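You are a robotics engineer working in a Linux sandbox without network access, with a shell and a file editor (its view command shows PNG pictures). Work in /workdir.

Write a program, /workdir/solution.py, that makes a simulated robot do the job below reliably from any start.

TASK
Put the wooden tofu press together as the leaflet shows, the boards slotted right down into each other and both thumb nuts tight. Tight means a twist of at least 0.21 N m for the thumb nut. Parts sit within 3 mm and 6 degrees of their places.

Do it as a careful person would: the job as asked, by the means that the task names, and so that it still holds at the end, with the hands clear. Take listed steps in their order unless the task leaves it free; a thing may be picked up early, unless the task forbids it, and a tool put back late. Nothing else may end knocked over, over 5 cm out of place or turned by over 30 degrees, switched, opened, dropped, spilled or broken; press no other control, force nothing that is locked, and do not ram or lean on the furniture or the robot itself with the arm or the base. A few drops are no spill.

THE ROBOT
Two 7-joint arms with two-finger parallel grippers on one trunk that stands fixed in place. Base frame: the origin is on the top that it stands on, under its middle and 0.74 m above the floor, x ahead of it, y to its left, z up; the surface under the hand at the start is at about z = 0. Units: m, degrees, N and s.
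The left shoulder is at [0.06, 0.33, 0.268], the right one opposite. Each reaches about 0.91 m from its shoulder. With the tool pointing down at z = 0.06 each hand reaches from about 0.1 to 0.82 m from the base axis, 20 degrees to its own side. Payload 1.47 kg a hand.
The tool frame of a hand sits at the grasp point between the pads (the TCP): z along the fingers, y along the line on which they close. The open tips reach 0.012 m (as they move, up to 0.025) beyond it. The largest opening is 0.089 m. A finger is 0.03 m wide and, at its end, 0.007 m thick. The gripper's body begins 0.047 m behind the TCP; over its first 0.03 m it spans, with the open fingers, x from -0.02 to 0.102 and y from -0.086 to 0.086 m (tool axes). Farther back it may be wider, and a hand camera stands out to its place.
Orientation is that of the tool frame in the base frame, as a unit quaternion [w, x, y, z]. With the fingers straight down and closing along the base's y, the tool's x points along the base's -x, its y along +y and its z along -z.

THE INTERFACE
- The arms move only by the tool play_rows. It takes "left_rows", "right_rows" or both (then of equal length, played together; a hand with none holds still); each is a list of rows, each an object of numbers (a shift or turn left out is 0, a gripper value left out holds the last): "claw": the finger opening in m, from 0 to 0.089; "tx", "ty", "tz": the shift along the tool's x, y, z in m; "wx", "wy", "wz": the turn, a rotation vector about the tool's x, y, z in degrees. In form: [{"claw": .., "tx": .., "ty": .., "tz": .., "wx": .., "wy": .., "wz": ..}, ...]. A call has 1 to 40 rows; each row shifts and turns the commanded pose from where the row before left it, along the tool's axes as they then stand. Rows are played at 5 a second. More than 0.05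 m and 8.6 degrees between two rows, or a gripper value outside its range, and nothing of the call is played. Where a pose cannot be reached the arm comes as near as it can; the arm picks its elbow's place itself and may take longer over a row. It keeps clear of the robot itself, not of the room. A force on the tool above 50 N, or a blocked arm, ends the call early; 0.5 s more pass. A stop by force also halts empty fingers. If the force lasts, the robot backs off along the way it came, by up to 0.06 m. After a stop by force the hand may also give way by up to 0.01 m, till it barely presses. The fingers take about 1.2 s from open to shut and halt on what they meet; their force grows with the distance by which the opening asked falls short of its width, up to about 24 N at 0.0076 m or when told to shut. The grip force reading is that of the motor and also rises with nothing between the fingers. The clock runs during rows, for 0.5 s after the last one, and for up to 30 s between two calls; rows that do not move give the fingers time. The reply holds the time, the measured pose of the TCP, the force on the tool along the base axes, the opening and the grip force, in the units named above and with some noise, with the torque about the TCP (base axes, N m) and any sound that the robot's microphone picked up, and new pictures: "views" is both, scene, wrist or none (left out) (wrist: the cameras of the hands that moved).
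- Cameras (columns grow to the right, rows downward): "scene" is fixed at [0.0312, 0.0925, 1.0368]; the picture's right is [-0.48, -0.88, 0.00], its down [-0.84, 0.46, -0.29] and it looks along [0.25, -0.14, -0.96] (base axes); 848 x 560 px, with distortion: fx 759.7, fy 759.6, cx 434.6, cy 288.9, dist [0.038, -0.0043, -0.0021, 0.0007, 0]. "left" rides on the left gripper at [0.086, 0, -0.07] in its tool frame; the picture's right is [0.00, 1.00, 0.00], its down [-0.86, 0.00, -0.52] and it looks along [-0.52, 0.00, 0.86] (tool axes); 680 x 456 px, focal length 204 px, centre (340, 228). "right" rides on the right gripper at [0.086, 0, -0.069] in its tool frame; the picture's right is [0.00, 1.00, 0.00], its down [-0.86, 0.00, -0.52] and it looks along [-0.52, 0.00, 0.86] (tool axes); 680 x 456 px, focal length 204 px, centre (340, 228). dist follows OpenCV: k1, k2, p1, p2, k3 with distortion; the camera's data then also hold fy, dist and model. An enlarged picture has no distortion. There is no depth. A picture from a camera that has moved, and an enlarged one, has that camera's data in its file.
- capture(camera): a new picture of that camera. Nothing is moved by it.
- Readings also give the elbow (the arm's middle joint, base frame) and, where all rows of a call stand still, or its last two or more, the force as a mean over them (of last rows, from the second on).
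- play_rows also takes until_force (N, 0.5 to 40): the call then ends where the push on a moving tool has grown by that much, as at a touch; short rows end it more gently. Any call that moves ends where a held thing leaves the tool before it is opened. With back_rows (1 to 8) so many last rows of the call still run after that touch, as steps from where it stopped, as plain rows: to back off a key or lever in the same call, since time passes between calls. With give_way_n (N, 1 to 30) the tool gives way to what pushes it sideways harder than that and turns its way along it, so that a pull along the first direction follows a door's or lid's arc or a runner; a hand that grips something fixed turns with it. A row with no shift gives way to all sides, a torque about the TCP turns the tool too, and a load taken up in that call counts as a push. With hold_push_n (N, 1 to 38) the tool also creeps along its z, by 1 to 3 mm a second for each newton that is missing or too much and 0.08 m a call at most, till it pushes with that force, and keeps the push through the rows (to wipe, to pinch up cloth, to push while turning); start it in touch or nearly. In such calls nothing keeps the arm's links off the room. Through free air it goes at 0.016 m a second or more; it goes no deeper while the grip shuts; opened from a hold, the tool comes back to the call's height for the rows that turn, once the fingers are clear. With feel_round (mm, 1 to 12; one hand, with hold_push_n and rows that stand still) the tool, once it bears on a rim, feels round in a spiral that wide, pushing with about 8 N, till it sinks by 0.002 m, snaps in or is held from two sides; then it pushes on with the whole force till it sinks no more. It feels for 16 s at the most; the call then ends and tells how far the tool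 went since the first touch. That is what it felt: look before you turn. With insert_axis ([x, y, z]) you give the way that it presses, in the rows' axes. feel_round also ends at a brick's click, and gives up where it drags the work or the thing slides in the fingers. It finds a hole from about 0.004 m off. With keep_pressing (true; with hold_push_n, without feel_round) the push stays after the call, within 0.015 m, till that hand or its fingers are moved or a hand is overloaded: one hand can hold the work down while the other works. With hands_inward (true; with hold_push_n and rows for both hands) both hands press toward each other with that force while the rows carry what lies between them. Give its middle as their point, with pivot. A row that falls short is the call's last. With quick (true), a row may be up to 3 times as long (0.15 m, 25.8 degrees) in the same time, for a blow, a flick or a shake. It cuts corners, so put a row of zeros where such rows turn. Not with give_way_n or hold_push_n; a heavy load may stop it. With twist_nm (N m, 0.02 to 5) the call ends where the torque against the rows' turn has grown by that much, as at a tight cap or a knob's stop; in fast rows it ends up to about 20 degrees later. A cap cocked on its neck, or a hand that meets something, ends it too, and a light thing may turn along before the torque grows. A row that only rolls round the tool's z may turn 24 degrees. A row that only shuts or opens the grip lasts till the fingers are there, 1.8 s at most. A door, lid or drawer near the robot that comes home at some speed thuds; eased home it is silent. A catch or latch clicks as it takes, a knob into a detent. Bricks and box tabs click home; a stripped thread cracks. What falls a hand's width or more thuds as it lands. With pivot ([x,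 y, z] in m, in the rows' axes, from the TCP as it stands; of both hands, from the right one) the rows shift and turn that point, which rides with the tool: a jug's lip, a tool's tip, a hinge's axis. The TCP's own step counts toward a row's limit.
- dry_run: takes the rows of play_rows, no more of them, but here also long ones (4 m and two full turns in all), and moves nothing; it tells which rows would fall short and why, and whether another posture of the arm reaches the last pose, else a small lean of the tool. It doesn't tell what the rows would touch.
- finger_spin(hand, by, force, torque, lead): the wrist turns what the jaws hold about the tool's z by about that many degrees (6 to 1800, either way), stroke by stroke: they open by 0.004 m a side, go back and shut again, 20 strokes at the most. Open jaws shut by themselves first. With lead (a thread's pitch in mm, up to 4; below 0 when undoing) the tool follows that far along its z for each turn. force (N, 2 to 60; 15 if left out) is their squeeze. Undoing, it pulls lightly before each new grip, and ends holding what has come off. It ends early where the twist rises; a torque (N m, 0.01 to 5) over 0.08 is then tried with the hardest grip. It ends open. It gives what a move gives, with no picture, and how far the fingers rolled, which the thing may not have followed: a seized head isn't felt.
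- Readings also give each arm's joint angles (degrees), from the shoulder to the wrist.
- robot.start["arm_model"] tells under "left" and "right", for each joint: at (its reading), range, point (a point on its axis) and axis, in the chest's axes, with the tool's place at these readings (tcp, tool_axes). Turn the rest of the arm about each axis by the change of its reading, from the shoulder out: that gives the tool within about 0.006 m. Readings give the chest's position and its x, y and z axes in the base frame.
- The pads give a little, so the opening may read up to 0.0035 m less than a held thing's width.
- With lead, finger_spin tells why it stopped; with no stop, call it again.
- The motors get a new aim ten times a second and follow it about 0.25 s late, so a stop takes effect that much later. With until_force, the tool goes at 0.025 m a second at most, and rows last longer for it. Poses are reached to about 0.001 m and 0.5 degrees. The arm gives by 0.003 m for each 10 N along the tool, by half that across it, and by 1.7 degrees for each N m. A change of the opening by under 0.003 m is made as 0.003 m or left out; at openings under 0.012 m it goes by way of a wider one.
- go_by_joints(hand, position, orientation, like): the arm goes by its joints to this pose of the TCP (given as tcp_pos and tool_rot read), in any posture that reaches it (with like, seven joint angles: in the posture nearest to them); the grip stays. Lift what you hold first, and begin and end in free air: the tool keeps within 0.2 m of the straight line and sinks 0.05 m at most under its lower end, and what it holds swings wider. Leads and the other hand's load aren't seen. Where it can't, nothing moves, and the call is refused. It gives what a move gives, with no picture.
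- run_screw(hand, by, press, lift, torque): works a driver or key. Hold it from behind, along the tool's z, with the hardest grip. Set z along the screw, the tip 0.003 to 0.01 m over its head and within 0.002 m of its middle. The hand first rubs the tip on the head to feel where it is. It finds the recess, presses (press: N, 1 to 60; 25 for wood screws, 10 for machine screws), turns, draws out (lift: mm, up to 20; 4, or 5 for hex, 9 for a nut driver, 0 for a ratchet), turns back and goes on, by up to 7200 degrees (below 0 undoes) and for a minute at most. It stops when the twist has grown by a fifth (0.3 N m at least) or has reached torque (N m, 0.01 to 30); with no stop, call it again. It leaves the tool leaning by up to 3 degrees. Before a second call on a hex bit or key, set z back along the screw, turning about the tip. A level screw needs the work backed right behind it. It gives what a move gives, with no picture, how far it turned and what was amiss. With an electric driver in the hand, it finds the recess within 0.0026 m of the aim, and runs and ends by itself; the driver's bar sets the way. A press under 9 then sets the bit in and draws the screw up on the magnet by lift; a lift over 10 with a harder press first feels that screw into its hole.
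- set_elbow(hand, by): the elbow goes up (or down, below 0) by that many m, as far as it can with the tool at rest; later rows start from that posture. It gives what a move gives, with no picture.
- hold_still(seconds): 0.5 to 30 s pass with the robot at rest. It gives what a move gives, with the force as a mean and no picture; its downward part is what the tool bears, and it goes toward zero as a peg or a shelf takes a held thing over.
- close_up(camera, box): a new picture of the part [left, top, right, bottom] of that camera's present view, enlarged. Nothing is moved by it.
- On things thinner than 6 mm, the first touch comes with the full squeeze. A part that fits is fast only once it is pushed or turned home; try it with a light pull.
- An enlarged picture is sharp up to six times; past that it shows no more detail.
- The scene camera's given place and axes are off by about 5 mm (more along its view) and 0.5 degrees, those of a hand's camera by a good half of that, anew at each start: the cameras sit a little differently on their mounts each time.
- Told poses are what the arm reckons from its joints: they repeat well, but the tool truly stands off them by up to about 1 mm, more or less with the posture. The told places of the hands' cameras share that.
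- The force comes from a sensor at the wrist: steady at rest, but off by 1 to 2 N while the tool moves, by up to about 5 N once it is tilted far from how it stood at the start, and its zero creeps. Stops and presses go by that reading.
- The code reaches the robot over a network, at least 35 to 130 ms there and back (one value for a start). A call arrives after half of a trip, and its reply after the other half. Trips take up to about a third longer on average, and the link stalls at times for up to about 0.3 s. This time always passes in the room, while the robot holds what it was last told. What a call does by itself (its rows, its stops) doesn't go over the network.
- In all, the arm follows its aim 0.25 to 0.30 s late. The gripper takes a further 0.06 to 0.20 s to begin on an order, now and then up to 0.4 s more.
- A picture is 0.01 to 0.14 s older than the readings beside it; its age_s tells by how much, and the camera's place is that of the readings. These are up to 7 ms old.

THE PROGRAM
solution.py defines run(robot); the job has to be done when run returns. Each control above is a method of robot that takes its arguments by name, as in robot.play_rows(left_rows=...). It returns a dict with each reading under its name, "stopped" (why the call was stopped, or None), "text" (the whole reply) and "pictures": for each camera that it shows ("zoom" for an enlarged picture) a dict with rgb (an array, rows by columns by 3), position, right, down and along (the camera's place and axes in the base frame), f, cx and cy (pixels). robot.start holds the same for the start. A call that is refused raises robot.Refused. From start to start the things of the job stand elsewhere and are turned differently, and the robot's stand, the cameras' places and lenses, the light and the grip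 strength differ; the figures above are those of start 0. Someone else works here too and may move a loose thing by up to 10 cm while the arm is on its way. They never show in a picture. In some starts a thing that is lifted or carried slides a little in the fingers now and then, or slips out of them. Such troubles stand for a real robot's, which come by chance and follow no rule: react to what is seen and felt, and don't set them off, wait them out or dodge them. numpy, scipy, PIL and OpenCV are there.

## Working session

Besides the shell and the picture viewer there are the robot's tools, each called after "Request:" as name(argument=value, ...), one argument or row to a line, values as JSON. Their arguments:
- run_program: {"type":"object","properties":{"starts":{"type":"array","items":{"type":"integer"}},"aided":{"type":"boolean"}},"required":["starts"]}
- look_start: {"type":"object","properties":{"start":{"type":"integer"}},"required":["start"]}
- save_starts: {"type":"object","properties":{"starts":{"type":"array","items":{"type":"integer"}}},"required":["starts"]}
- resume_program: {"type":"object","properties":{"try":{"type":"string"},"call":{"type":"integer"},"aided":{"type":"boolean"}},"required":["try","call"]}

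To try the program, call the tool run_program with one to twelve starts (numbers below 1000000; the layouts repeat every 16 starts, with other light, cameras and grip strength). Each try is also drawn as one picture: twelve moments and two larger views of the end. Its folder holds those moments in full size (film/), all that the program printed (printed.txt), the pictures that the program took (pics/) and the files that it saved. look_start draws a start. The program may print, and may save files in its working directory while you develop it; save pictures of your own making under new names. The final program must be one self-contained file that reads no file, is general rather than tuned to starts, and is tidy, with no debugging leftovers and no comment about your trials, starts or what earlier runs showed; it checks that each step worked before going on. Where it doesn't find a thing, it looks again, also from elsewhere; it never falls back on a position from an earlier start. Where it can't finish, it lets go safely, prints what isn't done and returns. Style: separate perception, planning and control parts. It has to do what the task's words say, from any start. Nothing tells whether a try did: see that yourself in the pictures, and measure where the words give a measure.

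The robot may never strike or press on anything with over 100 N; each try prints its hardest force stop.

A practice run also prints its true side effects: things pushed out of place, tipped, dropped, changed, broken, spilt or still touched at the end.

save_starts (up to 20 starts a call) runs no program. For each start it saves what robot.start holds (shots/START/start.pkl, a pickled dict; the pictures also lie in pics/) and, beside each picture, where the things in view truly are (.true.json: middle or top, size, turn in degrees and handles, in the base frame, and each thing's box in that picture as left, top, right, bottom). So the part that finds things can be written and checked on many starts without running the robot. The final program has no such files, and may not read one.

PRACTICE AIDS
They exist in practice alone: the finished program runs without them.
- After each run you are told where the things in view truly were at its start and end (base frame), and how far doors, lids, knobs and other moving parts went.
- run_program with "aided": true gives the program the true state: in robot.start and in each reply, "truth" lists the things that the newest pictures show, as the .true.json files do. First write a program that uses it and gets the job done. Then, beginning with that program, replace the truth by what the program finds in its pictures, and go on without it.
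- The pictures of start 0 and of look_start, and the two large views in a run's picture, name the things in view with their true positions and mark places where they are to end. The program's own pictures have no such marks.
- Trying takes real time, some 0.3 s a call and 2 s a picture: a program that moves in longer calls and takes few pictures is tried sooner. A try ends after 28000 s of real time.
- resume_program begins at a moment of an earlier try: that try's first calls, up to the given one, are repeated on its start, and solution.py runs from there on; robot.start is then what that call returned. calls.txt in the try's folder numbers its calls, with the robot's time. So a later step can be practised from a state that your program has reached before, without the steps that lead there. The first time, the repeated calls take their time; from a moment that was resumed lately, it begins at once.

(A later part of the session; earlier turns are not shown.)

```bash
cd /workdir; cat src/00_head.py src/10_geometry.py src/20_shape.py src/22_kit.py
```

```text
"""Put the wooden tofu press together as its leaflet shows.

The file has five parts: geometry, the shapes of the kit and of the robot,
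perception, planning, and control; the job that uses them comes last.
Lengths are in metres and angles in radians unless a name says otherwise.
"""
import functools
import itertools
from dataclasses import dataclass, field

import cv2
import numpy as np
from scipy import ndimage
from scipy.spatial import ConvexHull
from scipy.spatial.transform import Rotation

MM = 0.001
DEG = np.pi / 180
# =============================================================================
# Geometry: a pose is a 4 x 4 matrix
# =============================================================================


def pose(xyz=(0, 0, 0), turn=(0, 0, 0)):
    """The pose with that origin and that rotation vector or rotation matrix."""
    turn = np.asarray(turn, float)
    result = np.eye(4)
    result[:3, :3] = turn if turn.ndim == 2 else cv2.Rodrigues(turn)[0]
    result[:3, 3] = xyz
    return result


def squared_up(matrix):
    """The rotation matrix nearest to a rounded one."""
    return Rotation.from_matrix(matrix).as_matrix()


def flat(x, y, yaw, z=0.0):
    """An upright pose, turned by yaw about the vertical."""
    return pose((x, y, z), (0, 0, yaw))


def inverse(frame):
    back = frame[:3, :3].T
    return pose(-back @ frame[:3, 3], back)


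def apply(frame, points):
    return np.asarray(points) @ frame[:3, :3].T + frame[:3, 3]


def shifted(frame, by):
    return pose(by) @ frame


def raised(frame, by):
    return shifted(frame, (0, 0, by))


def yaw_of(frame):
    return np.arctan2(frame[1, 0], frame[0, 0])


def turn_of(frame):
    return Rotation.from_matrix(frame[:3, :3]).as_rotvec()


def offset(start, end):
    """Shift and rotation vector from one pose to another, in the first one's axes."""
    step = inverse(start) @ end
    return np.r_[step[:3, 3], turn_of(step)]


def distance(a, b):
    return np.linalg.norm(a[:3, 3] - b[:3, 3])


def unit(vectors):
    vectors = np.asarray(vectors, float)
    return vectors / np.maximum(np.linalg.norm(vectors, axis=-1, keepdims=True), 1e-12)


def wrapped(angle, period=2 * np.pi):
    return (angle + period / 2) % period - period / 2


def circle(count, phase=0.0):
    """Unit vectors spread evenly round the z axis."""
    angles = phase + np.arange(count) * 2 * np.pi / count
    return np.c_[np.cos(angles), np.sin(angles), np.zeros(count)]


X_AXIS, Y_AXIS, Z_AXIS = np.eye(3)
DOWN = pose(turn=np.diag([-1.0, 1.0, -1.0]))    # a tool that points straight down


def ways_round(place, count):
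    """The poses that look the same for a thing with that many ways round."""
    return [place @ flat(0, 0, k * 2 * np.pi / count) for k in range(count)]
# =============================================================================
# Shapes of the kit and of the robot
# =============================================================================


class Shape:
    """A rigid thing as convex solids, which hide and collide, and as edges, which are seen.

    An edge is kept as samples: a point on the axis of its rounding, its direction, the normals
    of the two faces that meet there, the rounding's radius, and a flag for a drum's flank.
    """

    FACETS = 12

    def __init__(self, spacing=2.5 * MM):
        self.spacing = spacing
        self.planes = np.zeros((0, self.FACETS + 2, 4))
        self.corners = []
        self.samples = np.zeros((0, 14))

    def solid(self, normals, corners):
        normals, corners = np.asarray(normals, float), np.asarray(corners, float)
        planes = np.c_[normals, (corners @ normals.T).max(0)]
        self.planes = np.r_[self.planes, np.resize(planes, (1, self.FACETS + 2, 4))]
        self.corners.append(corners)

    def block(self, low, high, frame=np.eye(4)):
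        corners = apply(frame, list(itertools.product(*zip(low, high))))
        self.solid(np.r_[frame[:3, :3].T, -frame[:3, :3].T], corners)

    def drum(self, x, y, radius, low, high):
        sides = circle(self.FACETS)
        rim = radius * circle(self.FACETS, np.pi / self.FACETS)
        self.solid(np.r_[sides, [Z_AXIS, -Z_AXIS]], np.r_[rim + (x, y, low), rim + (x, y, high)])

    def wedge(self, outline, low, high):
        """The convex hull of an outline in y and z, drawn out along x."""
        hull = np.asarray(outline, float)[ConvexHull(outline).vertices]
        sides = unit(np.roll(hull, -1, 0) - hull)
        normals = np.c_[np.zeros(len(hull)), sides[:, 1], -sides[:, 0]]
        self.solid(np.r_[normals, [X_AXIS, -X_AXIS]], [(x, *corner) for x in (low, high) for corner in hull])

    def _add(self, points, tangents, first, second, rounding=0.0, flank=0.0):
        columns = [np.broadcast_to(part, points.shape) for part in (points, tangents, first, second)]
        extra = np.tile((rounding, flank), (len(points), 1))
        self.samples = np.r_[self.samples, np.hstack(columns + [extra])]

    def _along(self, start, end):
        start, end = np.asarray(start, float), np.asarray(end, float)
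        count = max(2, round(np.linalg.norm(end - start) / self.spacing))
        return start + np.outer(np.arange(1, count + 1) / (count + 1), end - start), unit(end - start)

    def edge(self, start, end, first, second, rounding=0.0):
        points, tangent = self._along(start, end)
        self._add(points - rounding * np.add(first, second), tangent, first, second, rounding)

    def flanks(self, x, y, radius, low, high):
        """The two outlines of an upright drum."""
        points, tangent = self._along((x, y, low), (x, y, high))
        for side in (-1, 1):
            self._add(points, tangent, X_AXIS, X_AXIS, radius, side)

    def ring(self, x, y, z, radius, count, facing=Z_AXIS):
        spokes = circle(count)
        self._add(radius * spokes + (x, y, z), np.cross(Z_AXIS, spokes), facing, facing)

    def turned_edges(self, x, y, profile, lobes=0, lobe_depth=0.0):
        """The rims and flanks of a turned thing; its profile of (radius, z) runs anticlockwise."""
        profile = np.asarray(profile, float)
        faces = unit(np.diff(profile, axis=0))[:, ::-1] * (1, -1)
        for (radius, z), below, above in zip(profile[1:], faces, faces[1:]):
            spokes = circle(max(12, round(2 * np.pi * radius / self.spacing)))
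            wave = lobes * np.arctan2(spokes[:, 1:2], spokes[:, :1])
            scale = 1 - lobe_depth / 2 * (1 + np.cos(wave))
            outward = unit(scale * spokes - lobes * lobe_depth / 2 * np.sin(wave) * np.cross(Z_AXIS, spokes))
            self._add(radius * scale * spokes + (x, y, z), np.cross(Z_AXIS, outward),
                      *(face[0] * outward + face[1] * Z_AXIS for face in (below, above)))
        for start, end in zip(profile, profile[1:]):
            if start[0] == end[0] and start[1] < end[1] and not lobes:
                self.flanks(x, y, start[0], start[1], end[1])

    def marking(self, outline, z):
        """The outline of a recess in a top face."""
        for start, end in zip(outline, np.roll(outline, -1, 0)):
            self.edge((*start, z), (*end, z), Z_AXIS, Z_AXIS)

    def prism_edges(self, outline, low, high, axes=(0, 1, 2), rounding=0.0, ends=(-1, 1), walls=True):
        """The edges of an outline (anticlockwise, along axes[:2]) drawn out along axes[2]."""
        basis = np.eye(3)[list(axes)]
        corners = np.asarray(outline, float) @ basis[:2]
        sides = unit(np.roll(outline, -1, 0) - np.asarray(outline))
        normals = sides[:, ::-1] * (1, -1) @ basis[:2]
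        for i, corner in enumerate(corners):
            following = corners[(i + 1) % len(corners)]
            for end in ends:
                level = basis[2] * (high if end > 0 else low)
                self.edge(corner + level, following + level, normals[i], end * basis[2], rounding)
            if walls:
                convex = sides[i - 1, 0] * sides[i, 1] > sides[i - 1, 1] * sides[i, 0]
                self.edge(corner + basis[2] * low, corner + basis[2] * high, normals[i - 1], normals[i],
                          rounding if convex else 0.0)

    def edges_from(self, eye):
        """Points and directions of the edges that face an eye, given in the shape's frame."""
        axis, tangent, first, second = (self.samples[:, i:i + 3] for i in (0, 3, 6, 9))
        rounding, flank = self.samples[:, 12:13], self.samples[:, 13:]
        sight = unit(eye - axis)
        shown = np.c_[(first * sight).sum(1), (second * sight).sum(1)] > 0.02
        crease = unit(first + second)
        across = unit(np.cross(tangent, sight))
        across *= np.where(flank != 0, flank, np.sign((across * crease).sum(1, keepdims=True)))
        outward = np.where(shown.all(1, keepdims=True) & (flank == 0), crease, across)
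        keep = shown.any(1) | (flank[:, 0] != 0)
        return (axis + rounding * outward)[keep], tangent[keep]

    def hides(self, eye, points, grow):
        """Which points lie behind the solids, grown by that much, as seen from the eye."""
        if not len(self.planes):
            return np.zeros(len(points), bool)
        normals, reach = self.planes[..., :3], self.planes[..., 3] + grow
        rate = np.einsum("kpi,ni->nkp", normals, points - eye)
        rate = np.where(np.abs(rate) < 1e-12, 1e-12, rate)
        meets = (reach - normals @ eye) / rate
        enters = np.where(rate < 0, meets, 0.0).max(2)
        leaves = np.where(rate > 0, meets, 1.0).min(2)
        return (enters < leaves).any(1)

    @functools.cache
    def skin(self, spacing):
        """Points all over the surface of the solids, about that far apart."""
        points = []
        for corners in self.corners:
            for triangle in corners[ConvexHull(corners).simplices]:
                count = int(np.ptp(triangle, axis=0).max() / spacing * 1.5) + 1
                shares = np.mgrid[:count + 1, :count + 1].reshape(2, -1).T / count
                shares = shares[shares.sum(1) < 1 + 1e-9]
                points.append(triangle[0] + shares @ (triangle[1:] - triangle[0]))
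        points = np.vstack(points)
        points = points[np.unique(np.rint(points / spacing), axis=0, return_index=True)[1]]
        return np.vstack([points, *self.corners])


def rectangle(length, width, x=0.0, y=0.0):
    return np.array([(-1, -1), (1, -1), (1, 1), (-1, 1)]) * (length / 2, width / 2) + (x, y)
BASE_TOP = 22 * MM
POST_X = 88 * MM
POST_SHOULDER = 94.5 * MM
POST_TOP = 134.5 * MM
GROOVE_Y = 34 * MM       # where the long boards stand, and so where the short ones are slotted
CROSSING_X = 54 * MM     # where the short boards stand, and so where the long ones are slotted
BOARD_THICKNESS = 8 * MM
RACK_FLOOR = 10 * MM
RACK_Y = 21 * MM


def slab_shape(length, width, height, rounding):
    shape = Shape()
    shape.block((-length / 2, -width / 2, 0), (length / 2, width / 2, height))
    shape.prism_edges(rectangle(length, width), 0, height, rounding=rounding)
    return shape


def base_shape():
    shape = slab_shape(220 * MM, 116 * MM, BASE_TOP, 0.2 * MM)
    for side in (-1, 1):
        shape.marking(rectangle(145.4 * MM, 9.3 * MM, y=side * GROOVE_Y), BASE_TOP)
        shape.drum(side * 30 * MM, 0, 4 * MM, BASE_TOP, 30 * MM)
        shape.ring(side * 30 * MM, 0, 30.7 * MM, 3 * MM, 12)
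        x = side * POST_X
        shape.drum(x, 0, 7.4 * MM, BASE_TOP, POST_SHOULDER)
        shape.drum(x, 0, 4 * MM, POST_SHOULDER, POST_TOP - 0.5 * MM)
        shape.turned_edges(x, 0, [(7.4 * MM, BASE_TOP), (7.4 * MM, POST_SHOULDER), (4 * MM, POST_SHOULDER)])
        shape.turned_edges(x, 0, [(3.95 * MM, POST_SHOULDER), (3.95 * MM, POST_TOP - MM), (3 * MM, POST_TOP),
                                  (0, POST_TOP)])
    return shape


def plate_shape():
    shape = slab_shape(97 * MM, 57 * MM, 12 * MM, 0.5 * MM)
    for side in (-1, 1):
        shape.ring(side * 30 * MM, 0, 12 * MM, 4.6 * MM, 16)
    return shape


def board_shape(length, height, slot_x, slots_up):
    end, inner, outer = length / 2, slot_x - 4.6 * MM, slot_x + 4.6 * MM
    floor, half = height - 25.5 * MM, BOARD_THICKNESS / 2
    right = [(end, 0), (end, height), (outer, height), (outer, floor), (inner, floor), (inner, height)]
    outline = np.array(right + [(-x, z) for x, z in reversed(right)])
    shape = Shape()
    shape.prism_edges(outline if slots_up else (outline * (1, -1) + (0, height))[::-1], -half, half,
                      axes=(0, 2, 1), rounding=0.2 * MM)
    low, high = (0, floor) if slots_up else (height - floor, height)
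    shape.block((-end, -half, low), (end, half, high))
    for start, stop in ((-end, -outer), (-inner, inner), (outer, end)):
        shape.block((start, -half, 0), (stop, half, height))
    return shape


def rack_shape(board_length):
    shape = slab_shape(board_length + 22 * MM, 80 * MM, RACK_FLOOR, 1.5 * MM)
    corner = np.array([board_length / 2 + 5 * MM, 9 * MM, 5 * MM])
    for side in (-1, 1):
        shape.block(-corner, corner, pose((0, side * RACK_Y, RACK_FLOOR + 5 * MM)))
    return shape


def plunger_shape():
    shape = slab_shape(98 * MM, 57.7 * MM, 9.4 * MM, 0.5 * MM)
    shape.block((-30 * MM, -11 * MM, 9.4 * MM), (30 * MM, 11 * MM, 57.2 * MM))
    shape.prism_edges(rectangle(59.8 * MM, 22 * MM), 9.4 * MM, 57.2 * MM, rounding=0.7 * MM, ends=(1,))
    return shape


def bar_shape():
    shape = slab_shape(208 * MM, 28 * MM, 14 * MM, 0.7 * MM)
    for side in (-1, 1):
        shape.ring(side * POST_X, 0, 14 * MM, 4.6 * MM, 16)
    return shape


def collar_shape(radius, bore, height, lobes=0, lobe_depth=0.0):
    """A chamfered drum with a hole: a buffer or, with lobes, a thumb nut."""
    shape = Shape(1.2 * MM)
    shape.drum(0, 0, radius * (1 - lobe_depth), 0, height - MM)
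    shape.turned_edges(0, 0, [(bore, 0), (radius - MM, 0), (radius, MM), (radius, height - MM),
                              (radius - MM, height), (bore + MM, height), (bore, height - MM), (bore, 0)],
                       lobes, lobe_depth)
    return shape


def leaflet_shape():
    """A card that leans back on a stand; its face looks along -y."""
    shape = Shape(8 * MM)
    outline = np.array([(-0.0965, 0), (0.0965, 0), (0.0965, 0.265), (0.09, 0.265)])
    shape.wedge(outline, -0.21, 0.21)
    shape.prism_edges(outline, -0.21, 0.21, axes=(1, 2, 0))
    return shape


@dataclass(frozen=True, eq=False)
class Kind:
    """A sort of thing. Its frame is at the middle of its foot; the fingers close along its y."""
    name: str
    shape: Shape
    colour: str
    turns: int = 2             # how many ways round it is the same
    width: float = 0.0         # across the grip
    tip_levels: tuple = ()     # how high above its foot the finger tips may end, the best first
    off_middle: float = 0.0    # how far from its middle it may be gripped
    lean: float = 0.0          # how far the hand may lean along it

    @property
    def corners(self):
        return np.vstack(self.shape.corners)


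BASE = Kind("base", base_shape(), "dark")
PLATE = Kind("drain plate", plate_shape(), "white", 2, 57 * MM, (2.5 * MM,), 25 * MM, 30 * DEG)
LONG_BOARD = Kind("long board", board_shape(144 * MM, 60 * MM, CROSSING_X, True), "pale", 2, BOARD_THICKNESS,
                  (35 * MM,), 25 * MM, 30 * DEG)
SHORT_BOARD = Kind("short board", board_shape(104 * MM, 50 * MM, GROOVE_Y, False), "orange", 2, BOARD_THICKNESS,
                   (24 * MM, 32 * MM), 10 * MM, 40 * DEG)
PLUNGER = Kind("plunger", plunger_shape(), "pale", 2, 22 * MM, (41 * MM,), 10 * MM, 30 * DEG)
BAR = Kind("press bar", bar_shape(), "dark", 2, 28 * MM, (2.5 * MM,), 30 * MM, 30 * DEG)
BUFFER = Kind("buffer", collar_shape(11 * MM, 4.6 * MM, 16 * MM), "green", 8, 22 * MM, (3 * MM,), 0, 40 * DEG)
NUT = Kind("thumb nut", collar_shape(16 * MM, 4.35 * MM, 18 * MM, 8, 0.065), "black", 8, 31 * MM, (3 * MM,), 0,
           40 * DEG)
LONG_RACK = Kind("long rack", rack_shape(144 * MM), "orange")
SHORT_RACK = Kind("short rack", rack_shape(104 * MM), "orange")
LEAFLET = Kind("leaflet", leaflet_shape(), "white", 1)


@dataclass(frozen=True, eq=False)
class Step:
    """A step of the leaflet: a part, its seat on the base, and how far above that it first meets anything."""
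    kind: Kind
    seat: np.ndarray
    entry: float


def both_sides(kind, x, y, z, yaw, entry_level):
    return [Step(kind, flat(side * x, side * y, yaw, z), entry_level - z) for side in (-1, 1)]


BOX_TOP = 72 * MM
STEPS = [
    Step(PLATE, flat(0, 0, 0, BASE_TOP), 9 * MM),
    *both_sides(LONG_BOARD, 0, GROOVE_Y, 12 * MM, 0, 34 * MM),
    *both_sides(SHORT_BOARD, CROSSING_X, 0, BASE_TOP, 90 * DEG, BOX_TOP),
    Step(PLUNGER, flat(0, 0, 0, 34 * MM), BOX_TOP - 34 * MM),
    Step(BAR, flat(0, 0, 0, POST_SHOULDER), POST_TOP - POST_SHOULDER),
    *both_sides(BUFFER, POST_X, 0, POST_SHOULDER + 14 * MM, 0, POST_TOP),
    *both_sides(NUT, POST_X, 0, POST_SHOULDER + 30 * MM, 0, POST_TOP),
]
```

```bash
cd /workdir; cat src/24_gripper.py src/30_view.py src/32_fit.py src/38_world.py
```

```text
FULL_OPENING = 0.089
FINGER_HALF_WIDTH = 0.015


def tip_reach(opening):
    """How far the finger tips reach beyond the tool's origin; they swing on 55 mm links."""
    return np.sqrt(0.055 ** 2 - (opening / 2 - 0.009) ** 2) - 0.030


@functools.cache
def gripper_shape(opening, with_camera=False):
    """The gripper in the tool's frame."""
    shape = Shape()
    shape.wedge([(k * y, z) for k in (-1, 1) for y, z in ((0.045, -0.047), (0.056, -0.07), (0.056, -0.15))],
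                -0.022, 0.025)
    shape.wedge([(k * y, z) for k in (-1, 1) for y, z in ((0.02, -0.066), (0.04, -0.09), (0.04, -0.16))],
                -0.038, 0.038)
    shape.block((-0.057, -0.016, -0.125), (-0.03, 0.016, -0.081))
    shape.block((-0.013, -0.066, -0.178), (0.013, 0.066, -0.15))
    if with_camera:
        mount = pose((0.086, 0, -0.0695), (0, -31 * DEG, 0))
        shape.block((-0.013, -0.013, -0.028), (0.013, 0.013, -0.001), mount)
        shape.block((-0.09, -0.006, -0.028), (-0.013, 0.006, -0.012), mount)
    pad, tip = opening / 2, tip_reach(opening)
    pivot, joint = np.array([0.035, -0.091]), np.array([pad + 0.026, tip - 0.061])
    along = unit(joint - pivot)
    out = along[::-1] * (1, -1)
    finger = np.array([(pad, tip), (pad + 0.0075, tip), (pad + 0.013, tip - 0.008), (pad, tip - 0.04),
                       (pad + 0.02, tip - 0.043)])
    links = np.array([(pad + 0.012, tip - 0.012), (pad + 0.002, tip - 0.04), (0.012, -0.07), pivot,
                      joint + 0.008 * along, pivot + 0.054 * along + 0.023 * out, pivot + 0.03 * out])
    for side in (-1, 1):
        shape.wedge(finger * (side, 1), -FINGER_HALF_WIDTH, FINGER_HALF_WIDTH)
        shape.wedge(links * (side, 1), -0.0125, 0.0125)
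    return shape


def open_fingers_shape():
    """The edges of the open fingers that stand out in the hand's own camera."""
    shape, facing = Shape(0.7 * MM), (0.7, 0, -0.7)
    lines = np.array([((-11, 44.45, 10.59), (11, 44.45, 10.59)), ((-14.51, 44.45, 7), (-14.51, 44.45, -22)),
                      ((15, 52.08, 8), (15, 52.08, -6)), ((12, 55.27, -4), (12, 55.27, -20)),
                      ((15, 46.8, 10.52), (15, 50.8, 10.52))]) * MM
    for side in (-1, 1):
        for start, end in lines * (1, side, 1):
            shape.edge(start, end, facing, facing)
    return shape


def link_balls():
    """Balls (x, y, z, radius) round the right arm in its zero posture, from its shoulder, and their links."""
    tubes = [
        (0, (0, 0, -290, 66), (0, 0, -290, 66)),
        (0, (0, 0, -230, 50), (0, 0, -120, 50)),
        (1, (0, 0, -90, 50), (0, 0, 0, 54)),
        (2, (0, 40, 0, 52), (0, 72, 0, 54)),
        (2, (0, 72, 30, 50), (0, 72, 105, 54)),
        (2, (0, 35, 105, 52), (0, 0, 105, 54)),
        (3, (0, 0, 140, 48), (0, 10, 230, 48)),
        (3, (25, 30, 270, 52), (52, 30, 293, 52)),
        (4, (52, 0, 293, 50), (52, -55, 293, 52)),
        (4, (25, -70, 335, 40), (-25, -60, 390, 48)),
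        (4, (-25, -25, 385, 46), (-25, 0, 385, 48)),
        (5, (-25, 0, 420, 43), (-25, 0, 490, 43)),
        (5, (-25, -15, 520, 42), (-25, -62, 580, 38)),
        (5, (-25, -64, 610, 38), (-25, -62, 638, 39)),
        (6, (-25, -30, 635, 42), (-25, 8, 635, 42)),
        (6, (-52, 0, 655, 43), (-101, 0, 635, 43)),
        (6, (-101, 0, 660, 42), (-101, 0, 720, 42)),
    ]
    balls, links = [], []
    for link, start, end in tubes:
        count = int(np.ceil(np.linalg.norm(np.subtract(end, start)) / 30)) + 1
        balls += list(np.linspace(start, end, count) * MM)
        links += [link] * count
    return np.array(balls), np.array(links)


LINK_BALLS, BALL_LINKS = link_balls()
HAND_BALLS = np.array([(0, 0, -110, 75), (0, -40, -40, 60), (0, 40, -40, 60), (80, 0, -90, 45)]) * MM


def mast_shape():
    """The robot's camera mast, which stands at the origin and leans back."""
    shape = Shape()
    shape.drum(0, 0, 0.053, 0, 0.06)
    shape.drum(0, 0, 0.042, 0.06, 0.09)
    shape.block((-0.11, -0.028, 0.09), (0.075, 0.028, 0.115))
    shape.block((-0.022, -0.02, 0), (0.022, 0.02, 1.0), pose((0, 0, 0.1), (0, -15 * DEG, 0)))
    return shape


def walls_shape(left, right):
    """The space round the work place in which walls may stand."""
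    shape = Shape()
    shape.block((-1, left, -1), (1.5, left + 1, 2))
    shape.block((-1, right - 1, -1), (1.5, right, 2))
    shape.block((0.66, -2, -1), (1.5, 2, 2))
    shape.block((-1.5, -2, -1), (-0.35, 2, 2))
    return shape


MAST = mast_shape()
# =============================================================================
# Perception
# =============================================================================


class View:
    """A picture and the place of its camera (x right, y down, z along the view)."""

    def __init__(self, picture, correction=np.eye(4)):
        axes = np.array([picture["right"], picture["down"], picture["along"]]).T
        self.told = pose(picture["position"], squared_up(axes))
        self.frame = self.told @ correction
        self.focal = float(picture["f"])
        self.centre = np.array([picture["cx"], picture["cy"]]) - 0.5
        self.rgb = cv2.GaussianBlur(np.asarray(picture["rgb"], np.float32), (0, 0), 0.7)
        self.size = np.array(self.rgb.shape[1::-1])

    @property
    def eye(self):
        return self.frame[:3, 3]

    def project(self, points):
        local = apply(inverse(self.frame), points)
        return self.centre + self.focal * local[..., :2] / np.maximum(local[..., 2:], 1e-6)

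    def on_level(self, pixels, height=0.0):
        """Where the lines of sight through these pixels meet a level plane."""
        rays = (np.asarray(pixels, float) - self.centre) / self.focal @ self.frame[:3, :2].T + self.frame[:3, 2]
        return self.eye + rays * (height - self.eye[2]) / np.minimum(rays[..., 2:], -1e-6)

    def shows(self, pixels, border=3):
        return ((pixels >= border) & (pixels < self.size - border)).all(-1)

    @staticmethod
    def sample(image, pixels):
        pixels = np.asarray(pixels, np.float32)
        return cv2.remap(image, pixels[..., 0], pixels[..., 1], cv2.INTER_LINEAR, borderMode=cv2.BORDER_REPLICATE)

    def contrast_across(self, pixels, normals, reach):
        """Colour steps, relative to the brightness, at whole pixels along each normal."""
        steps = np.arange(-reach - 1, reach + 2)
        lines = pixels[:, None] + steps[:, None] * normals[:, None]
        aside = normals[:, None, ::-1] * (1, -1)
        colours = sum(self.sample(self.rgb, lines + k * aside) for k in (-1.5, 0, 1.5)) / 3
        rise = np.linalg.norm(colours[:, 2:] - colours[:, :-2], axis=2)
        return rise, rise / (colours[:, 1:-1].mean(2) + 40)
@dataclass
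class Fit:
    """A fitted pose, the share of its edges that the pictures bear out, and its uncertainty."""
    pose: np.ndarray
    support: float = 0.0
    count: int = 0
    spread: np.ndarray = field(default_factory=lambda: np.full(6, np.inf))


EDGE_CONTRAST = 0.045    # the least colour step that counts as an edge
EDGE_NOISE = 2.0         # pixels; generous, since the errors along one edge go together


def seen_edges(view, shape, place, blockers=()):
    """The shape's edge samples that the view should show: points, pixels and normals in the picture."""
    eye = apply(inverse(place), view.eye)
    points, tangents = shape.edges_from(eye)
    keep = ~shape.hides(eye, points, -0.7 * MM)
    points, tangents = apply(place, points[keep]), tangents[keep] @ place[:3, :3].T
    pixels = view.project(points)
    course = view.project(points + 0.1 * MM * tangents) - pixels
    keep = view.shows(pixels) & (np.linalg.norm(unit(points - view.eye) - tangents, axis=1) > 0.05)
    for other, other_place in blockers:
        back = inverse(other_place)
        keep[keep] = ~other.hides(apply(back, view.eye), apply(back, points[keep]), 1.2 * MM)
    return points[keep], pixels[keep], unit(course[keep])[:, ::-1] * (1, -1)


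def edge_slopes(view, points, normals, pivot):
    """How far each edge point moves along its normal, in pixels, as the shape moves about the pivot."""
    local = apply(inverse(view.frame), points)
    depth = local[:, 2:]
    slope = np.c_[normals, -(normals * local[:, :2]).sum(1, keepdims=True) / depth] * view.focal / depth
    slope = slope @ view.frame[:3, :3].T @ pivot[:3, :3]
    return np.c_[slope, np.cross(apply(inverse(pivot), points), slope)]


def nearest_edges(view, pixels, normals, width):
    """For each sample, the way along its normal to the likeliest edge and that edge's contrast."""
    reach = int(np.ceil(2.5 * width)) + 1
    rise, contrast = view.contrast_across(pixels, normals, reach)
    steps = np.arange(-reach + 1, reach)
    peak = (rise[:, 1:-1] >= rise[:, :-2]) & (rise[:, 1:-1] > rise[:, 2:])
    appeal = peak * np.sqrt(contrast[:, 1:-1]) * np.exp(-0.5 * (steps / width) ** 2)
    best, rows = appeal.argmax(1) + 1, np.arange(len(pixels))
    before, at, after = rise[rows, best - 1], rise[rows, best], rise[rows, best + 1]
    fine = 0.5 * (before - after) / np.minimum(before - 2 * at + after, -1e-6)
    return best - reach + np.clip(fine, -0.5, 0.5), contrast[rows, best] * (appeal.max(1) > 0)


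def search_edges(views, shape, guess, sigma, pivot, blockers):
    """The move about the pivot, within the given spreads, that lays the most edges on contrast."""
    reach, slopes, profiles = 60, [], []
    for view in views:
        points, pixels, normals = seen_edges(view, shape, guess, blockers)
        if len(points):
            pick = slice(None, None, 1 + len(points) // 300)
            slopes.append(edge_slopes(view, points[pick], normals[pick], pivot))
            contrast = view.contrast_across(pixels[pick], normals[pick], reach)[1]
            profiles.append(np.tanh(contrast / (4 * EDGE_CONTRAST)))
    if not slopes:
        return np.zeros(6)
    slopes, profiles = np.vstack(slopes) * sigma, np.vstack(profiles)
    profiles -= ndimage.uniform_filter1d(profiles, 15, axis=1, mode="nearest")
    scatter = np.sqrt((slopes ** 2).sum(1).mean())
    random, rows = np.random.default_rng(0), np.arange(len(slopes))
    moves = np.zeros((1, 6))
    for shrink, count in ((1.3, 4000), (0.4, 2000), (0.15, 1500), (0.05, 1000)):
        tries = moves[np.arange(count) % len(moves)] + shrink * random.standard_normal((count, 6))
        tries = np.r_[moves, tries * (sigma > 0)]
        smooth = ndimage.gaussian_filter1d(profiles, np.clip(0.2 * shrink * scatter, 0.7, 3.0), axis=1)
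        ways = np.clip(np.rint(tries @ slopes.T).astype(int), -reach, reach) + reach
        merit = smooth[rows, ways].mean(1) - 0.002 * (tries ** 2).sum(1)
        moves = tries[np.argsort(-merit)[:count // 100]]
    return moves[0] * sigma


def fit_edges(views, shape, guess, sigma, pivot=None, blockers=(), search=True):
    """Refine a shape's pose on the edges of the views.

    sigma holds the guess's uncertainty as shifts along and turns about the pivot's axes; a zero
    keeps that freedom fixed. Blockers are (shape, pose) pairs that may stand in the way.
    """
    sigma = np.asarray(sigma, float)
    pivot = guess if pivot is None else pivot
    hold = inverse(pivot) @ guess
    move = search_edges(views, shape, guess, sigma, pivot, blockers) if search else np.zeros(6)
    fit = Fit(guess)
    for width in (4.0, 3.0, 2.0, 2.0, 1.5, 1.5, 1.5):
        moved = pivot @ pose(move[:3], move[3:])
        slopes, ways, contrast = [], [], []
        for view in views:
            points, pixels, normals = seen_edges(view, shape, moved @ hold, blockers)
            if len(points):
                slopes.append(edge_slopes(view, points, normals, moved))
                way, strength = nearest_edges(view, pixels, normals, width)
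                ways.append(way)
                contrast.append(strength)
        if sum(map(len, ways)) < 12:
            return Fit(guess)
        slopes, ways, contrast = np.vstack(slopes) * sigma, np.concatenate(ways), np.concatenate(contrast)
        trust = np.clip(contrast / EDGE_CONTRAST - 0.5, 0, 2) / 2 / EDGE_NOISE ** 2
        scaled, step = move / np.maximum(sigma, 1e-12), np.zeros(6)
        for _ in range(4):
            weights = trust / (1 + ((ways - slopes @ step) / (0.45 * width)) ** 2) ** 2
            normal = slopes.T @ (weights[:, None] * slopes) + np.eye(6)
            step = np.linalg.solve(normal, slopes.T @ (weights * ways) - scaled)
        move = move + step * sigma
        borne = (np.abs(ways - slopes @ step) < 1.3) & (contrast > EDGE_CONTRAST)
        fit = Fit(pivot @ pose(move[:3], move[3:]) @ hold, borne.mean(), int(borne.sum()),
                  np.sqrt(np.diag(np.linalg.inv(normal))) * sigma)
    return fit
@dataclass(eq=False)
class Thing:
    kind: Kind
    pose: np.ndarray


@dataclass
class World:
    """What is known of the work place."""
    base: Thing = None
    loose: list = field(default_factory=list)       # parts that wait to be built in
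    built: list = field(default_factory=list)       # parts on the base, with poses in its frame
    standing: list = field(default_factory=list)    # racks and leaflets
    clutter: Shape = field(default_factory=Shape)   # whatever else lies about

    def built_solids(self, without=None):
        return [(thing.kind.shape, self.base.pose @ thing.pose) for thing in self.built if thing is not without]

    def seen_solids(self, without=None):
        """The things whose shapes are known, as (shape, pose) pairs."""
        things = [thing for thing in (self.base, *self.loose, *self.standing) if thing not in (None, without)]
        return [(thing.kind.shape, thing.pose) for thing in things] + self.built_solids(without) + [(MAST, np.eye(4))]

    def solids(self, without=None):
        """All that the robot has to keep off, except the table."""
        sideways = [thing.pose[1, 3] for thing in (*self.loose, *self.standing)] + [0.0]
        walls = walls_shape(max(0.52, max(sideways) + 0.2), min(-0.48, min(sideways) - 0.2))
        return self.seen_solids(without) + [(self.clutter, np.eye(4)), (walls, np.eye(4))]
```

```bash
cd /workdir; cat src/40_arm.py src/42_room.py src/44_plan.py; cat dev/L.py dev/W.py dev/plan_test.py
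```

```text
# =============================================================================
# Planning
# =============================================================================


class Arm:
    """The kinematics of one arm. Postures come in batches, one to a row."""

    TURN_WEIGHT = 0.3    # metres that count as much as a radian
    ELBOW_SEEDS = [(0, -0.3), *itertools.product((-1.7, -1.2, -0.7, -0.3, 0.3, 0.7, 1.2, 1.7), (-0.7, 0.4))]

    def __init__(self, model, chest):
        self.low, self.high = np.radians(model["range"]).T
        self.points = apply(chest, model["point"])
        self.axes = unit(model["axis"]) @ chest[:3, :3].T
        self.tool = chest @ pose(model["tcp"], squared_up(np.transpose(model["tool_axes"])))
        self.tool, self.points, self.axes, _ = (part[0] for part in self.forward(-np.radians([model["at"]])))
        self.shoulder = self.points[0]
        self.side = np.sign(self.shoulder[1])
        self.ball_centres = self.shoulder + LINK_BALLS[:, :3] * (1, -self.side, 1)

    def forward(self, postures):
        """The tool's poses, the joints' points and axes, and how each link has moved from the zero posture."""
        count = len(postures)
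        turns = Rotation.from_rotvec((postures[..., None] * self.axes).reshape(-1, 3))
        turns = turns.as_matrix().reshape(count, 7, 3, 3)
        links = np.tile(np.eye(4), (count, 8, 1, 1))
        points, axes = np.empty((2, count, 7, 3))
        for joint, (point, axis) in enumerate(zip(self.points, self.axes)):
            before, after = links[:, joint], links[:, joint + 1]
            points[:, joint] = before[:, :3, :3] @ point + before[:, :3, 3]
            axes[:, joint] = before[:, :3, :3] @ axis
            after[:, :3, :3] = before[:, :3, :3] @ turns[:, joint]
            after[:, :3, 3] = points[:, joint] - after[:, :3, :3] @ point
        return links[:, 7] @ self.tool, points, axes, links

    def toward(self, postures, goal, damping):
        """The smallest joint moves that take the tool to the goal, and how far off it is now."""
        tools, points, axes, _ = self.forward(postures)
        slopes = np.concatenate([np.cross(axes, tools[:, None, :3, 3] - points), axes * self.TURN_WEIGHT], 2)
        turns = Rotation.from_matrix(goal[:3, :3] @ tools[:, :3, :3].mT).as_rotvec()
        errors = np.c_[goal[:3, 3] - tools[:, :3, 3], self.TURN_WEIGHT * turns]
        moves = (slopes @ np.linalg.solve(slopes.mT @ slopes + damping * np.eye(6), errors[..., None]))[..., 0]
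        return moves / np.maximum(1, np.abs(moves).max(1, keepdims=True) / 0.4), np.linalg.norm(errors, axis=1)

    def solve(self, goal):
        """A variety of postures that put the tool at the goal."""
        way = goal[:3, 3] - 0.2 * goal[:3, 2] - self.shoulder
        bearing = np.arctan2(way[1], way[0]) * self.axes[0, 2]
        postures = np.array([(wrapped(bearing + swing), pitch, -swing, 2.0, 0.0, 1.2, roll)
                             for swing, pitch in self.ELBOW_SEEDS for roll in (-2.2, 0, 2.2)])
        for _ in range(30):
            moves, errors = self.toward(postures, goal, 3e-4)
            postures = np.clip(postures + moves, self.low + 0.1, self.high - 0.1)
        postures = postures[errors < MM]
        return postures[np.unique(np.rint(postures / 0.25), axis=0, return_index=True)[1]]

    def follow(self, postures, goals):
        """The postures that the arm takes as its tool is led through the goals, and which keep up."""
        track, keeps_up = [], np.ones(len(postures), bool)
        for goal in goals:
            for _ in range(4):
                moves, errors = self.toward(postures, goal, 1e-5)
                postures = postures + moves
            keeps_up &= errors < MM
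            track.append(postures)
        return np.stack(track, 1), keeps_up

    def slack(self, postures):
        """How far the joint nearest to its end is from it."""
        return np.minimum(postures - self.low, self.high - postures).min(-1)

    def balls(self, postures):
        """The link balls (x, y, z, radius) in each posture, and the tool's poses."""
        tools, _, _, links = self.forward(postures)
        frames = links[:, BALL_LINKS]
        centres = (frames[..., :3, :3] @ self.ball_centres[..., None])[..., 0] + frames[..., :3, 3]
        return np.concatenate([centres, np.broadcast_to(LINK_BALLS[:, 3:], (*centres.shape[:2], 1))], 2), tools

    def all_balls(self, posture):
        """Balls round the whole arm and its hand."""
        balls, tools = self.balls(posture[None])
        return np.r_[balls[0], np.c_[apply(tools[0], HAND_BALLS[:, :3]), HAND_BALLS[:, 3]]]
FAR = 0.05    # gaps are not told apart beyond this


class Room:
    """Convex solids in the base frame, to be kept clear of."""

    def __init__(self, things):
        self.solids = []
        for shape, place in things:
            for planes, corners in zip(shape.planes, shape.corners):
                normals, corners = planes[:, :3] @ place[:3, :3].T, apply(place, corners)
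                self.solids.append((normals, planes[:, 3] + normals @ place[:3, 3], corners.min(0), corners.max(0)))

    def gaps(self, points, radii=0.0, far=FAR):
        """The gap between each ball and the nearest solid."""
        centres = points.reshape(-1, 3)
        reach = far + np.max(radii)
        gaps = np.full(len(centres), reach)
        least, most = centres.min(0) - reach, centres.max(0) + reach
        for normals, offsets, low, high in self.solids:
            if (low < most).all() and (high > least).all():
                near = ((centres > low - reach) & (centres < high + reach)).all(1)
                gaps[near] = np.minimum(gaps[near], (centres[near] @ normals.T - offsets).max(1))
        return np.minimum(gaps.reshape(points.shape[:-1]) - radii, far)


def ball_gaps(first, second):
    """For each of a batch of sets of balls, the least gap to the balls of a second set."""
    a, b = first[..., :3], second[..., :3]
    squares = (a ** 2).sum(-1)[..., None] + (b ** 2).sum(-1)[..., None, :] - 2 * a @ b.mT
    return (np.sqrt(np.maximum(squares, 0)) - first[..., 3:] - second[..., None, :, 3]).min((-1, -2))


def hand_points(opening, spacing):
    return gripper_shape(round(opening, 3), True).skin(spacing)


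def placed_all(frames, points):
    """The points as they lie in each of the frames."""
    frames = np.asarray(frames)
    return points @ frames[:, :3, :3].mT + frames[:, None, :3, 3]


def shortfall(have, wanted):
    """A cost that rises from zero to one as a margin shrinks to nothing."""
    return np.clip(1 - have / wanted, 0, None) ** 2
FINGER_SLACK = 14 * MM     # how much wider than the part the fingers come and go
CARRY_LEVEL = 0.18         # the height of a part's foot between its places
PICK_LIFT = 15 * MM        # a part first goes straight up by this much
PICK_HOVER = 60 * MM       # and from there back along the tool, to where the hand has its last look
PLACE_HOVER = 22 * MM      # how far above its first touch a part is lined up
PARKED = np.radians([80, -5, -80, 45, 0, 130, 0])    # upright, with the shoulder's bulge turned to the back


@dataclass
class Reach:
    """A way for the tool from free air to a goal, and the posture in which to begin it."""
    cost: float
    posture: np.ndarray
    way: list


@dataclass
class Transfer:
    """How one arm takes a part and sets it down; source and target are the part's poses."""
    cost: float
    arm: Arm
    held: np.ndarray
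    source: np.ndarray
    target: np.ndarray
    pick: Reach
    place: Reach


def grasps(kind, upright):
    """Ways to hold a part, as (cost, the part's pose in the tool's frame), the plainest first."""
    leans = [0.0] if upright else np.arange(-kind.lean, kind.lean + 1e-6, 5 * DEG if kind.turns == 2 else 10 * DEG)
    shifts = np.arange(-kind.off_middle, kind.off_middle + 1e-6, 5 * MM)
    options = []
    for lean, shift, (rank, level) in itertools.product(leans, shifts, enumerate(kind.tip_levels)):
        tool = DOWN @ pose(turn=(0, lean, 0))
        downhill = -np.sign(tool[2, 0])
        pinch = apply(tool, (downhill * min(abs(lean) / (30 * DEG), 1) * 8 * MM, 0, tip_reach(kind.width)))
        lowest = apply(tool, (downhill * FINGER_HALF_WIDTH, 0, tip_reach(kind.width)))
        tool[:3, 3] = shift - pinch[0], 0, level - lowest[2]
        options.append((abs(lean) / (50 * DEG) + abs(shift) / 0.06 + 0.2 * rank, inverse(tool)))
    return sorted(options, key=lambda option: option[0])


def pick_way(source, held):
    grip = source @ inverse(held)
    lifted = raised(grip, PICK_LIFT)
    hover = lifted @ pose((0, 0, -PICK_HOVER))
    return [raised(hover, max(CARRY_LEVEL - (hover @ held)[2, 3], 0.02)), hover, lifted, grip]


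def place_way(target, held, entry):
    seated = target @ inverse(held)
    hover = raised(seated, entry + PLACE_HOVER)
    return [raised(hover, max(CARRY_LEVEL - (hover @ held)[2, 3], 0.02)), hover, seated]


def filled_in(way, step):
    """The poses of a way that only shifts, with more between them."""
    poses = [way[0]]
    for start, end in zip(way, way[1:]):
        shares = np.linspace(0, 1, int(distance(start, end) / step) + 2)[1:]
        poses += [shifted(start, share * (end[:3, 3] - start[:3, 3])) for share in shares]
    return poses


class Planner:
    """Finds grasps, postures and routes that keep clear of the world and of the robot itself."""

    def __init__(self, arms, world):
        self.arms, self.world = arms, world

    def other(self, arm):
        return next(other for other in self.arms if other is not arm)

    @staticmethod
    def strain(arm, postures):
        """The cost of postures that are twisted, near a joint's end, or straight at the wrist."""
        twist = np.clip(np.abs(postures[..., [2, 4, 6]]) - (0.3, 0.5, 1.6), 0, None) @ (0.3, 0.15, 0.08)
        return twist + shortfall(arm.slack(postures), 20 * DEG) + shortfall(np.abs(postures[..., 5]), 20 * DEG)

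    def gaps(self, arm, postures, other_posture, room, points):
        """For each posture, the least gap of the links to anything and of the hand to the arms."""
        balls, tools = arm.balls(postures)
        moving = balls[:, BALL_LINKS >= 2]
        hand = placed_all(tools, points)
        hand = np.concatenate([hand, np.zeros_like(hand[..., :1])], 2)
        other = self.other(arm).all_balls(other_posture)
        return np.min([room.gaps(moving[..., :3], moving[..., 3]).min(1), (moving[..., 2] - moving[..., 3]).min(1),
                       ball_gaps(moving, other), ball_gaps(balls[:, BALL_LINKS >= 5], balls[:, BALL_LINKS <= 2]),
                       ball_gaps(hand, other), ball_gaps(hand, balls[:, BALL_LINKS <= 3])], 0)

    def reach(self, arm, way, room, opening):
        """The best posture from which the arm can lead its tool along the way, if there is one."""
        postures = arm.solve(way[-1])
        if not len(postures):
            return None
        track, keeps_up = arm.follow(postures, filled_in(way[::-1], 0.05))
        gaps = self.gaps(arm, track.reshape(-1, 7), PARKED, room, hand_points(opening, 0.025))
        gaps = gaps.reshape(track.shape[:2]).min(1)
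        costs = self.strain(arm, track).max(1) + 1.5 * shortfall(gaps, 0.04)
        costs[~keeps_up | (gaps < 6 * MM) | (arm.slack(track).min(1) < 4 * DEG)] = np.inf
        best = costs.argmin()
        return Reach(costs[best], track[best, -1], way) if np.isfinite(costs[best]) else None

    @staticmethod
    def crowding(way, kind, held, room):
        """The cost of a way for the hand and its part; infinite where either would touch something."""
        opening = kind.width + FINGER_SLACK
        points = hand_points(opening, 5 * MM)
        points = points[points[:, 2] > -0.135]
        near_tips = points[:, 2] > tip_reach(opening) - 0.025
        gaps = room.gaps(apply(way[-1], points), far=0.012)
        if gaps.min() < 1.5 * MM:
            return np.inf
        aloft = room.gaps(placed_all(filled_in(way[:-1], 0.03), hand_points(opening, 8 * MM)), far=0.012).min()
        part = room.gaps(placed_all([tool @ held for tool in filled_in(way[:-1], 0.015)], kind.shape.skin(8 * MM)))
        least = min((gaps + 7 * MM * near_tips).min(), aloft)
        return np.inf if min(aloft, part.min()) < 1.5 * MM else 3 * shortfall(least, 0.011)

    def best_reach(self, arm, options, room, opening):
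        """The cheapest of the (crowding, part's pose, way) options for one arm, with its pose."""
        best = None, None
        for crowding, place, way in sorted(options, key=lambda option: option[0]):
            if not np.isfinite(crowding) or (best[0] and best[0].cost < crowding + 0.05):
                break
            reach = self.reach(arm, way, room, opening)
            if reach:
                reach.cost += crowding
                if not best[0] or reach.cost < best[0].cost:
                    best = reach, place
        return best

    def transfer(self, thing, target, entry, upright=False):
        """The best way to take the thing to the target, if there is one."""
        kind, room, best = thing.kind, Room(self.world.solids(thing)), None
        for cost, held in grasps(kind, upright):
            if best and cost > best.cost - 0.25:
                break
            places = [(place, place_way(place, held, entry)) for place in ways_round(target, kind.turns)]
            places = [(self.crowding(way, kind, held, room), place, way) for place, way in places]
            floor = cost + min(option[0] for option in places)
            if floor >= (best.cost - 0.1 if best else np.inf):
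                continue
            picks = [(place, pick_way(place, held)) for place in ways_round(thing.pose, kind.turns)]
            picks = [(self.crowding(way, kind, held, room), place, way) for place, way in picks]
            for arm in self.arms:
                if floor + min(option[0] for option in picks) >= (best.cost - 0.1 if best else np.inf):
                    break
                pick, source = self.best_reach(arm, picks, room, kind.width + FINGER_SLACK)
                place, seat = self.best_reach(arm, places if pick else [], room, kind.width + FINGER_SLACK)
                if place:
                    across = max(0.0, -arm.side * source[1, 3]) + max(0.0, -arm.side * seat[1, 3])
                    total = cost + pick.cost + place.cost + across
                    if not best or total < best.cost:
                        best = Transfer(total, arm, held, source, seat, pick, place)
        return best

    def route(self, arm, start, goal, other_posture, points):
        """Postures to pass through on a free way between two postures, if there is one.

        The points cover the hand and its load, in the tool's frame.
        """
        room = Room(self.world.solids())

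        def gaps(postures):
            hand = placed_all(arm.forward(postures)[0], points)
            return np.min([self.gaps(arm, postures, other_posture, room, points), room.gaps(hand).min(1),
                           hand[..., 2].min(1) - 0.1], 0)

        nodes = [start, goal, *self.detours(arm, start, goal)]
        ends = gaps(np.array([start, goal]))

        @functools.cache
        def free(i, j):
            span = np.abs(nodes[j] - nodes[i]).max()
            shares = np.linspace(0, 1, int(span / (4 * DEG)) + 2)
            wanted = np.full(len(shares), 0.02)
            for node, way in ((i, shares * span), (j, (1 - shares) * span)):
                if node < 2:
                    wanted = np.minimum(wanted, ends[node] - 3 * MM + 0.015 * way)
            return (gaps(nodes[i] + np.outer(shares, nodes[j] - nodes[i])) > wanted).all()

        stops = range(2, len(nodes))
        routes = [(0, *between, 1) for count in (0, 1, 2) for between in itertools.permutations(stops, count)]
        lengths = np.linalg.norm((np.array(nodes)[:, None] - nodes) * (1, 1, 1, 1, 0.5, 0.5, 0.2), axis=2) + 0.2
        for route in sorted(routes, key=lambda route: lengths[route[:-1], route[1:]].sum()):
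            if all(free(*sorted(leg)) for leg in zip(route, route[1:])):
                return [nodes[i] for i in route[1:]]
        return None

    def detours(self, arm, start, goal):
        """Postures that may help to get round something: higher up, further out, and parked."""
        detours = [np.r_[PARKED[:6], posture[6]] for posture in (start, goal)]
        for posture in (start, goal, (start + goal) / 2):
            tool = arm.forward(posture[None])[0][0]
            inward = unit((0.3, 0.1 * arm.side, tool[2, 3]) - tool[:3, 3])
            for shift in (0.08 * Z_AXIS, 0.18 * Z_AXIS, 0.08 * (inward + Z_AXIS), 0.16 * inward + 0.08 * Z_AXIS):
                track, keeps_up = arm.follow(posture[None], filled_in([tool, shifted(tool, shift)], 0.06))
                if keeps_up[0] and arm.slack(track[0, -1]) > 4 * DEG:
                    detours.append(track[0, -1])
        return detours
import glob,sys,pickle,json,os,time
sys.path.insert(0,'/workdir')
from mont import mont
for _f in sorted(glob.glob('/workdir/src/*.py')): exec(compile(open(_f).read(),_f,'exec'))
np.set_printoptions(precision=3,suppress=True,linewidth=200)
def draw(view,items,blockers=(),scale=1):
    im=cv2.resize(np.clip(view.rgb[...,::-1],0,255).astype(np.uint8),None,fx=scale,fy=scale,interpolation=cv2.INTER_CUBIC)
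    for shape,place,*b in items:
        pts,pix,nrm=seen_edges(view,shape,place,b[0] if b else blockers)
        if not len(pts): continue
        way,c=nearest_edges(view,pix,nrm,1.5)
        for p,w,k in zip(pix,way,c):
            col=(0,255,0) if abs(w)<1.3 and k>EDGE_CONTRAST else (0,0,255)
            cv2.circle(im,tuple(np.round(((p+.5)*scale-.5)*16).astype(int)),int(16*1.0),col,-1,cv2.LINE_AA,4)
    return im
def mmdeg(v): return np.r_[v[:3]/MM,v[3:]/DEG]
def truth(i):
    d={}
    for c in ['scene','left','right']:
        for t in json.load(open(f'/workdir/shots/{i%16}/pics/000_{c}.true.json'))['things']: d[(t['name'],tuple(t['centre']))]=t
    return list(d.values())
def tpose(t): return flat(t['centre'][0],t['centre'][1],t['yaw']*DEG,t['foot_top_z'][0])
def shape_fit(make,p0,obs,sig,iters=6,width=(4,3,2,1.5,1.5,1.5)):
    """dev: fit shape parameters together with a free pose per (view,pose)."""
    p=np.array(p0,float); poses=[o[1].copy() for o in obs]; n=len(p)
    for w in width:
        sh=make(p); H=np.eye(n)/(3*MM)**2; g=-(p-p0)/(3*MM)**2; keep=[]
        shs=[make(p+1e-6*e) for e in np.eye(n)]
        for k,o in enumerate(obs):
            v=o[0]; T=poses[k]; bl=o[2] if len(o)>2 else ()
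            pts,pix,nrm=seen_edges(v,sh,T,bl)
            if len(pts)<10: keep.append(None); continue
            eye=apply(inverse(T),v.eye); allp=apply(T,sh.edges_from(eye)[0])
            from scipy.spatial import cKDTree
            idx=cKDTree(allp).query(pts)[1]
            Js=[]
            for s2 in shs:
                q=s2.edges_from(eye)[0]
                q=apply(T,q); q=q[idx] if len(q)==len(allp) else q[cKDTree(q).query(pts)[1]]
                Js.append(np.clip(((v.project(q)-pix)*nrm).sum(1)/1e-6,-3e4,3e4))
            Js=np.array(Js).T; Jp=edge_slopes(v,pts,nrm,T)
            way,c=nearest_edges(v,pix,nrm,w); W=np.clip(c/EDGE_CONTRAST-.5,0,2)/2/(1+(way/(.6*w))**2)**2
            d0=offset(o[1],T); Pm=np.diag(1/np.array(sig)**2)
            A=Jp.T@(W[:,None]*Jp)+Pm; B=Jp.T@(W[:,None]*Js); b=Jp.T@(W*way)-Pm@d0; Ai=np.linalg.inv(A)
            H+=Js.T@(W[:,None]*Js)-B.T@Ai@B; g+=Js.T@(W*way)-B.T@Ai@b; keep.append((Ai,B,b))
        dp=np.linalg.solve(H,g); p+=dp
        for k,kk in enumerate(keep):
            if kk: d=kk[0]@(kk[2]-kk[1]@dp); poses[k]=poses[k]@pose(d[:3],d[3:])
    return p,np.sqrt(np.diag(np.linalg.inv(H))),poses
# dev: a World from the truth
def world_from(things):
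    w=World(); seen=set()
    kinds={'drain plate':PLATE,'long side board':LONG_BOARD,'short end board':SHORT_BOARD,'wooden plunger':PLUNGER,'press bar':BAR,'rubber buffer':BUFFER,'thumb nut':NUT}
    for t in things:
        key=(t['name'],tuple(t['centre']))
        if key in seen: continue
        seen.add(key); T=flat(t['centre'][0],t['centre'][1],t['yaw']*DEG,t['foot_top_z'][0])
        if t['name']=='tofu press base': w.base=Thing(BASE,T)
        elif t['name'] in kinds: w.loose.append(Thing(kinds[t['name']],T))
        elif t['name']=='leaflet': w.standing.append(Thing(LEAFLET,T))
        elif 'board rack' not in t['name']:
            s=np.array(t['size']); w.clutter.block(-s/2*(1,1,0),s*(.5,.5,1),T)
    for k,r in((LONG_BOARD,LONG_RACK),(SHORT_BOARD,SHORT_RACK)):
        b=[t.pose for t in w.loose if t.kind is k]
        if b: w.standing.append(Thing(r,pose(np.mean([p[:3,3] for p in b],0)*(1,1,0),b[0][:3,:3])))
    return w
exec(open('dev/L.py').read()); exec(open('dev/W.py').read())
for i in map(int,sys.argv[1:]):
    s=pickle.load(open(f'shots/{i}/start.pkl','rb')); w=world_from(truth(i)); chest=pose(s['chest position'])
    arms=[Arm(s['arm_model'][h],chest) for h in('left','right')]; P=Planner(arms,w); out=[]; T0=time.time()
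    for st in STEPS:
        c=[t for t in w.loose if t.kind is st.kind]
        if not c: out.append(st.kind.name[:5]+' unseen'); w.built.append(Thing(st.kind,st.seat)); continue
        t0=time.time(); tr=P.transfer(c[0],w.base.pose@st.seat,st.entry,st.kind is NUT)
        w.loose.remove(c[0])
        if tr:
            pts=np.r_[hand_points(st.kind.width,.018),apply(tr.held,st.kind.shape.skin(.012))]; o=PARKED
            r1=P.route(tr.arm,PARKED,tr.pick.posture,o,hand_points(st.kind.width+.014,.018)); r2=P.route(tr.arm,tr.pick.posture,tr.place.posture,o,pts)
            g=inverse(tr.held)
            out.append('%s %s c%.1f l%.0f s%.0f r%s%s %.0fs'%(st.kind.name[:5],'L' if tr.arm.side>0 else 'R',tr.cost,np.degrees(np.arcsin(g[2,0])),apply(g,(0,0,.02))[0]*1e3,len(r1) if r1 else 'X',len(r2) if r2 else 'X',time.time()-t0))
        else: out.append('%s NONE %s %.0fs'%(st.kind.name[:5],c[0].pose[:2,3],time.time()-t0))
        w.built.append(Thing(st.kind,st.seat))
    print(i,' | '.join(out),flush=True)
```

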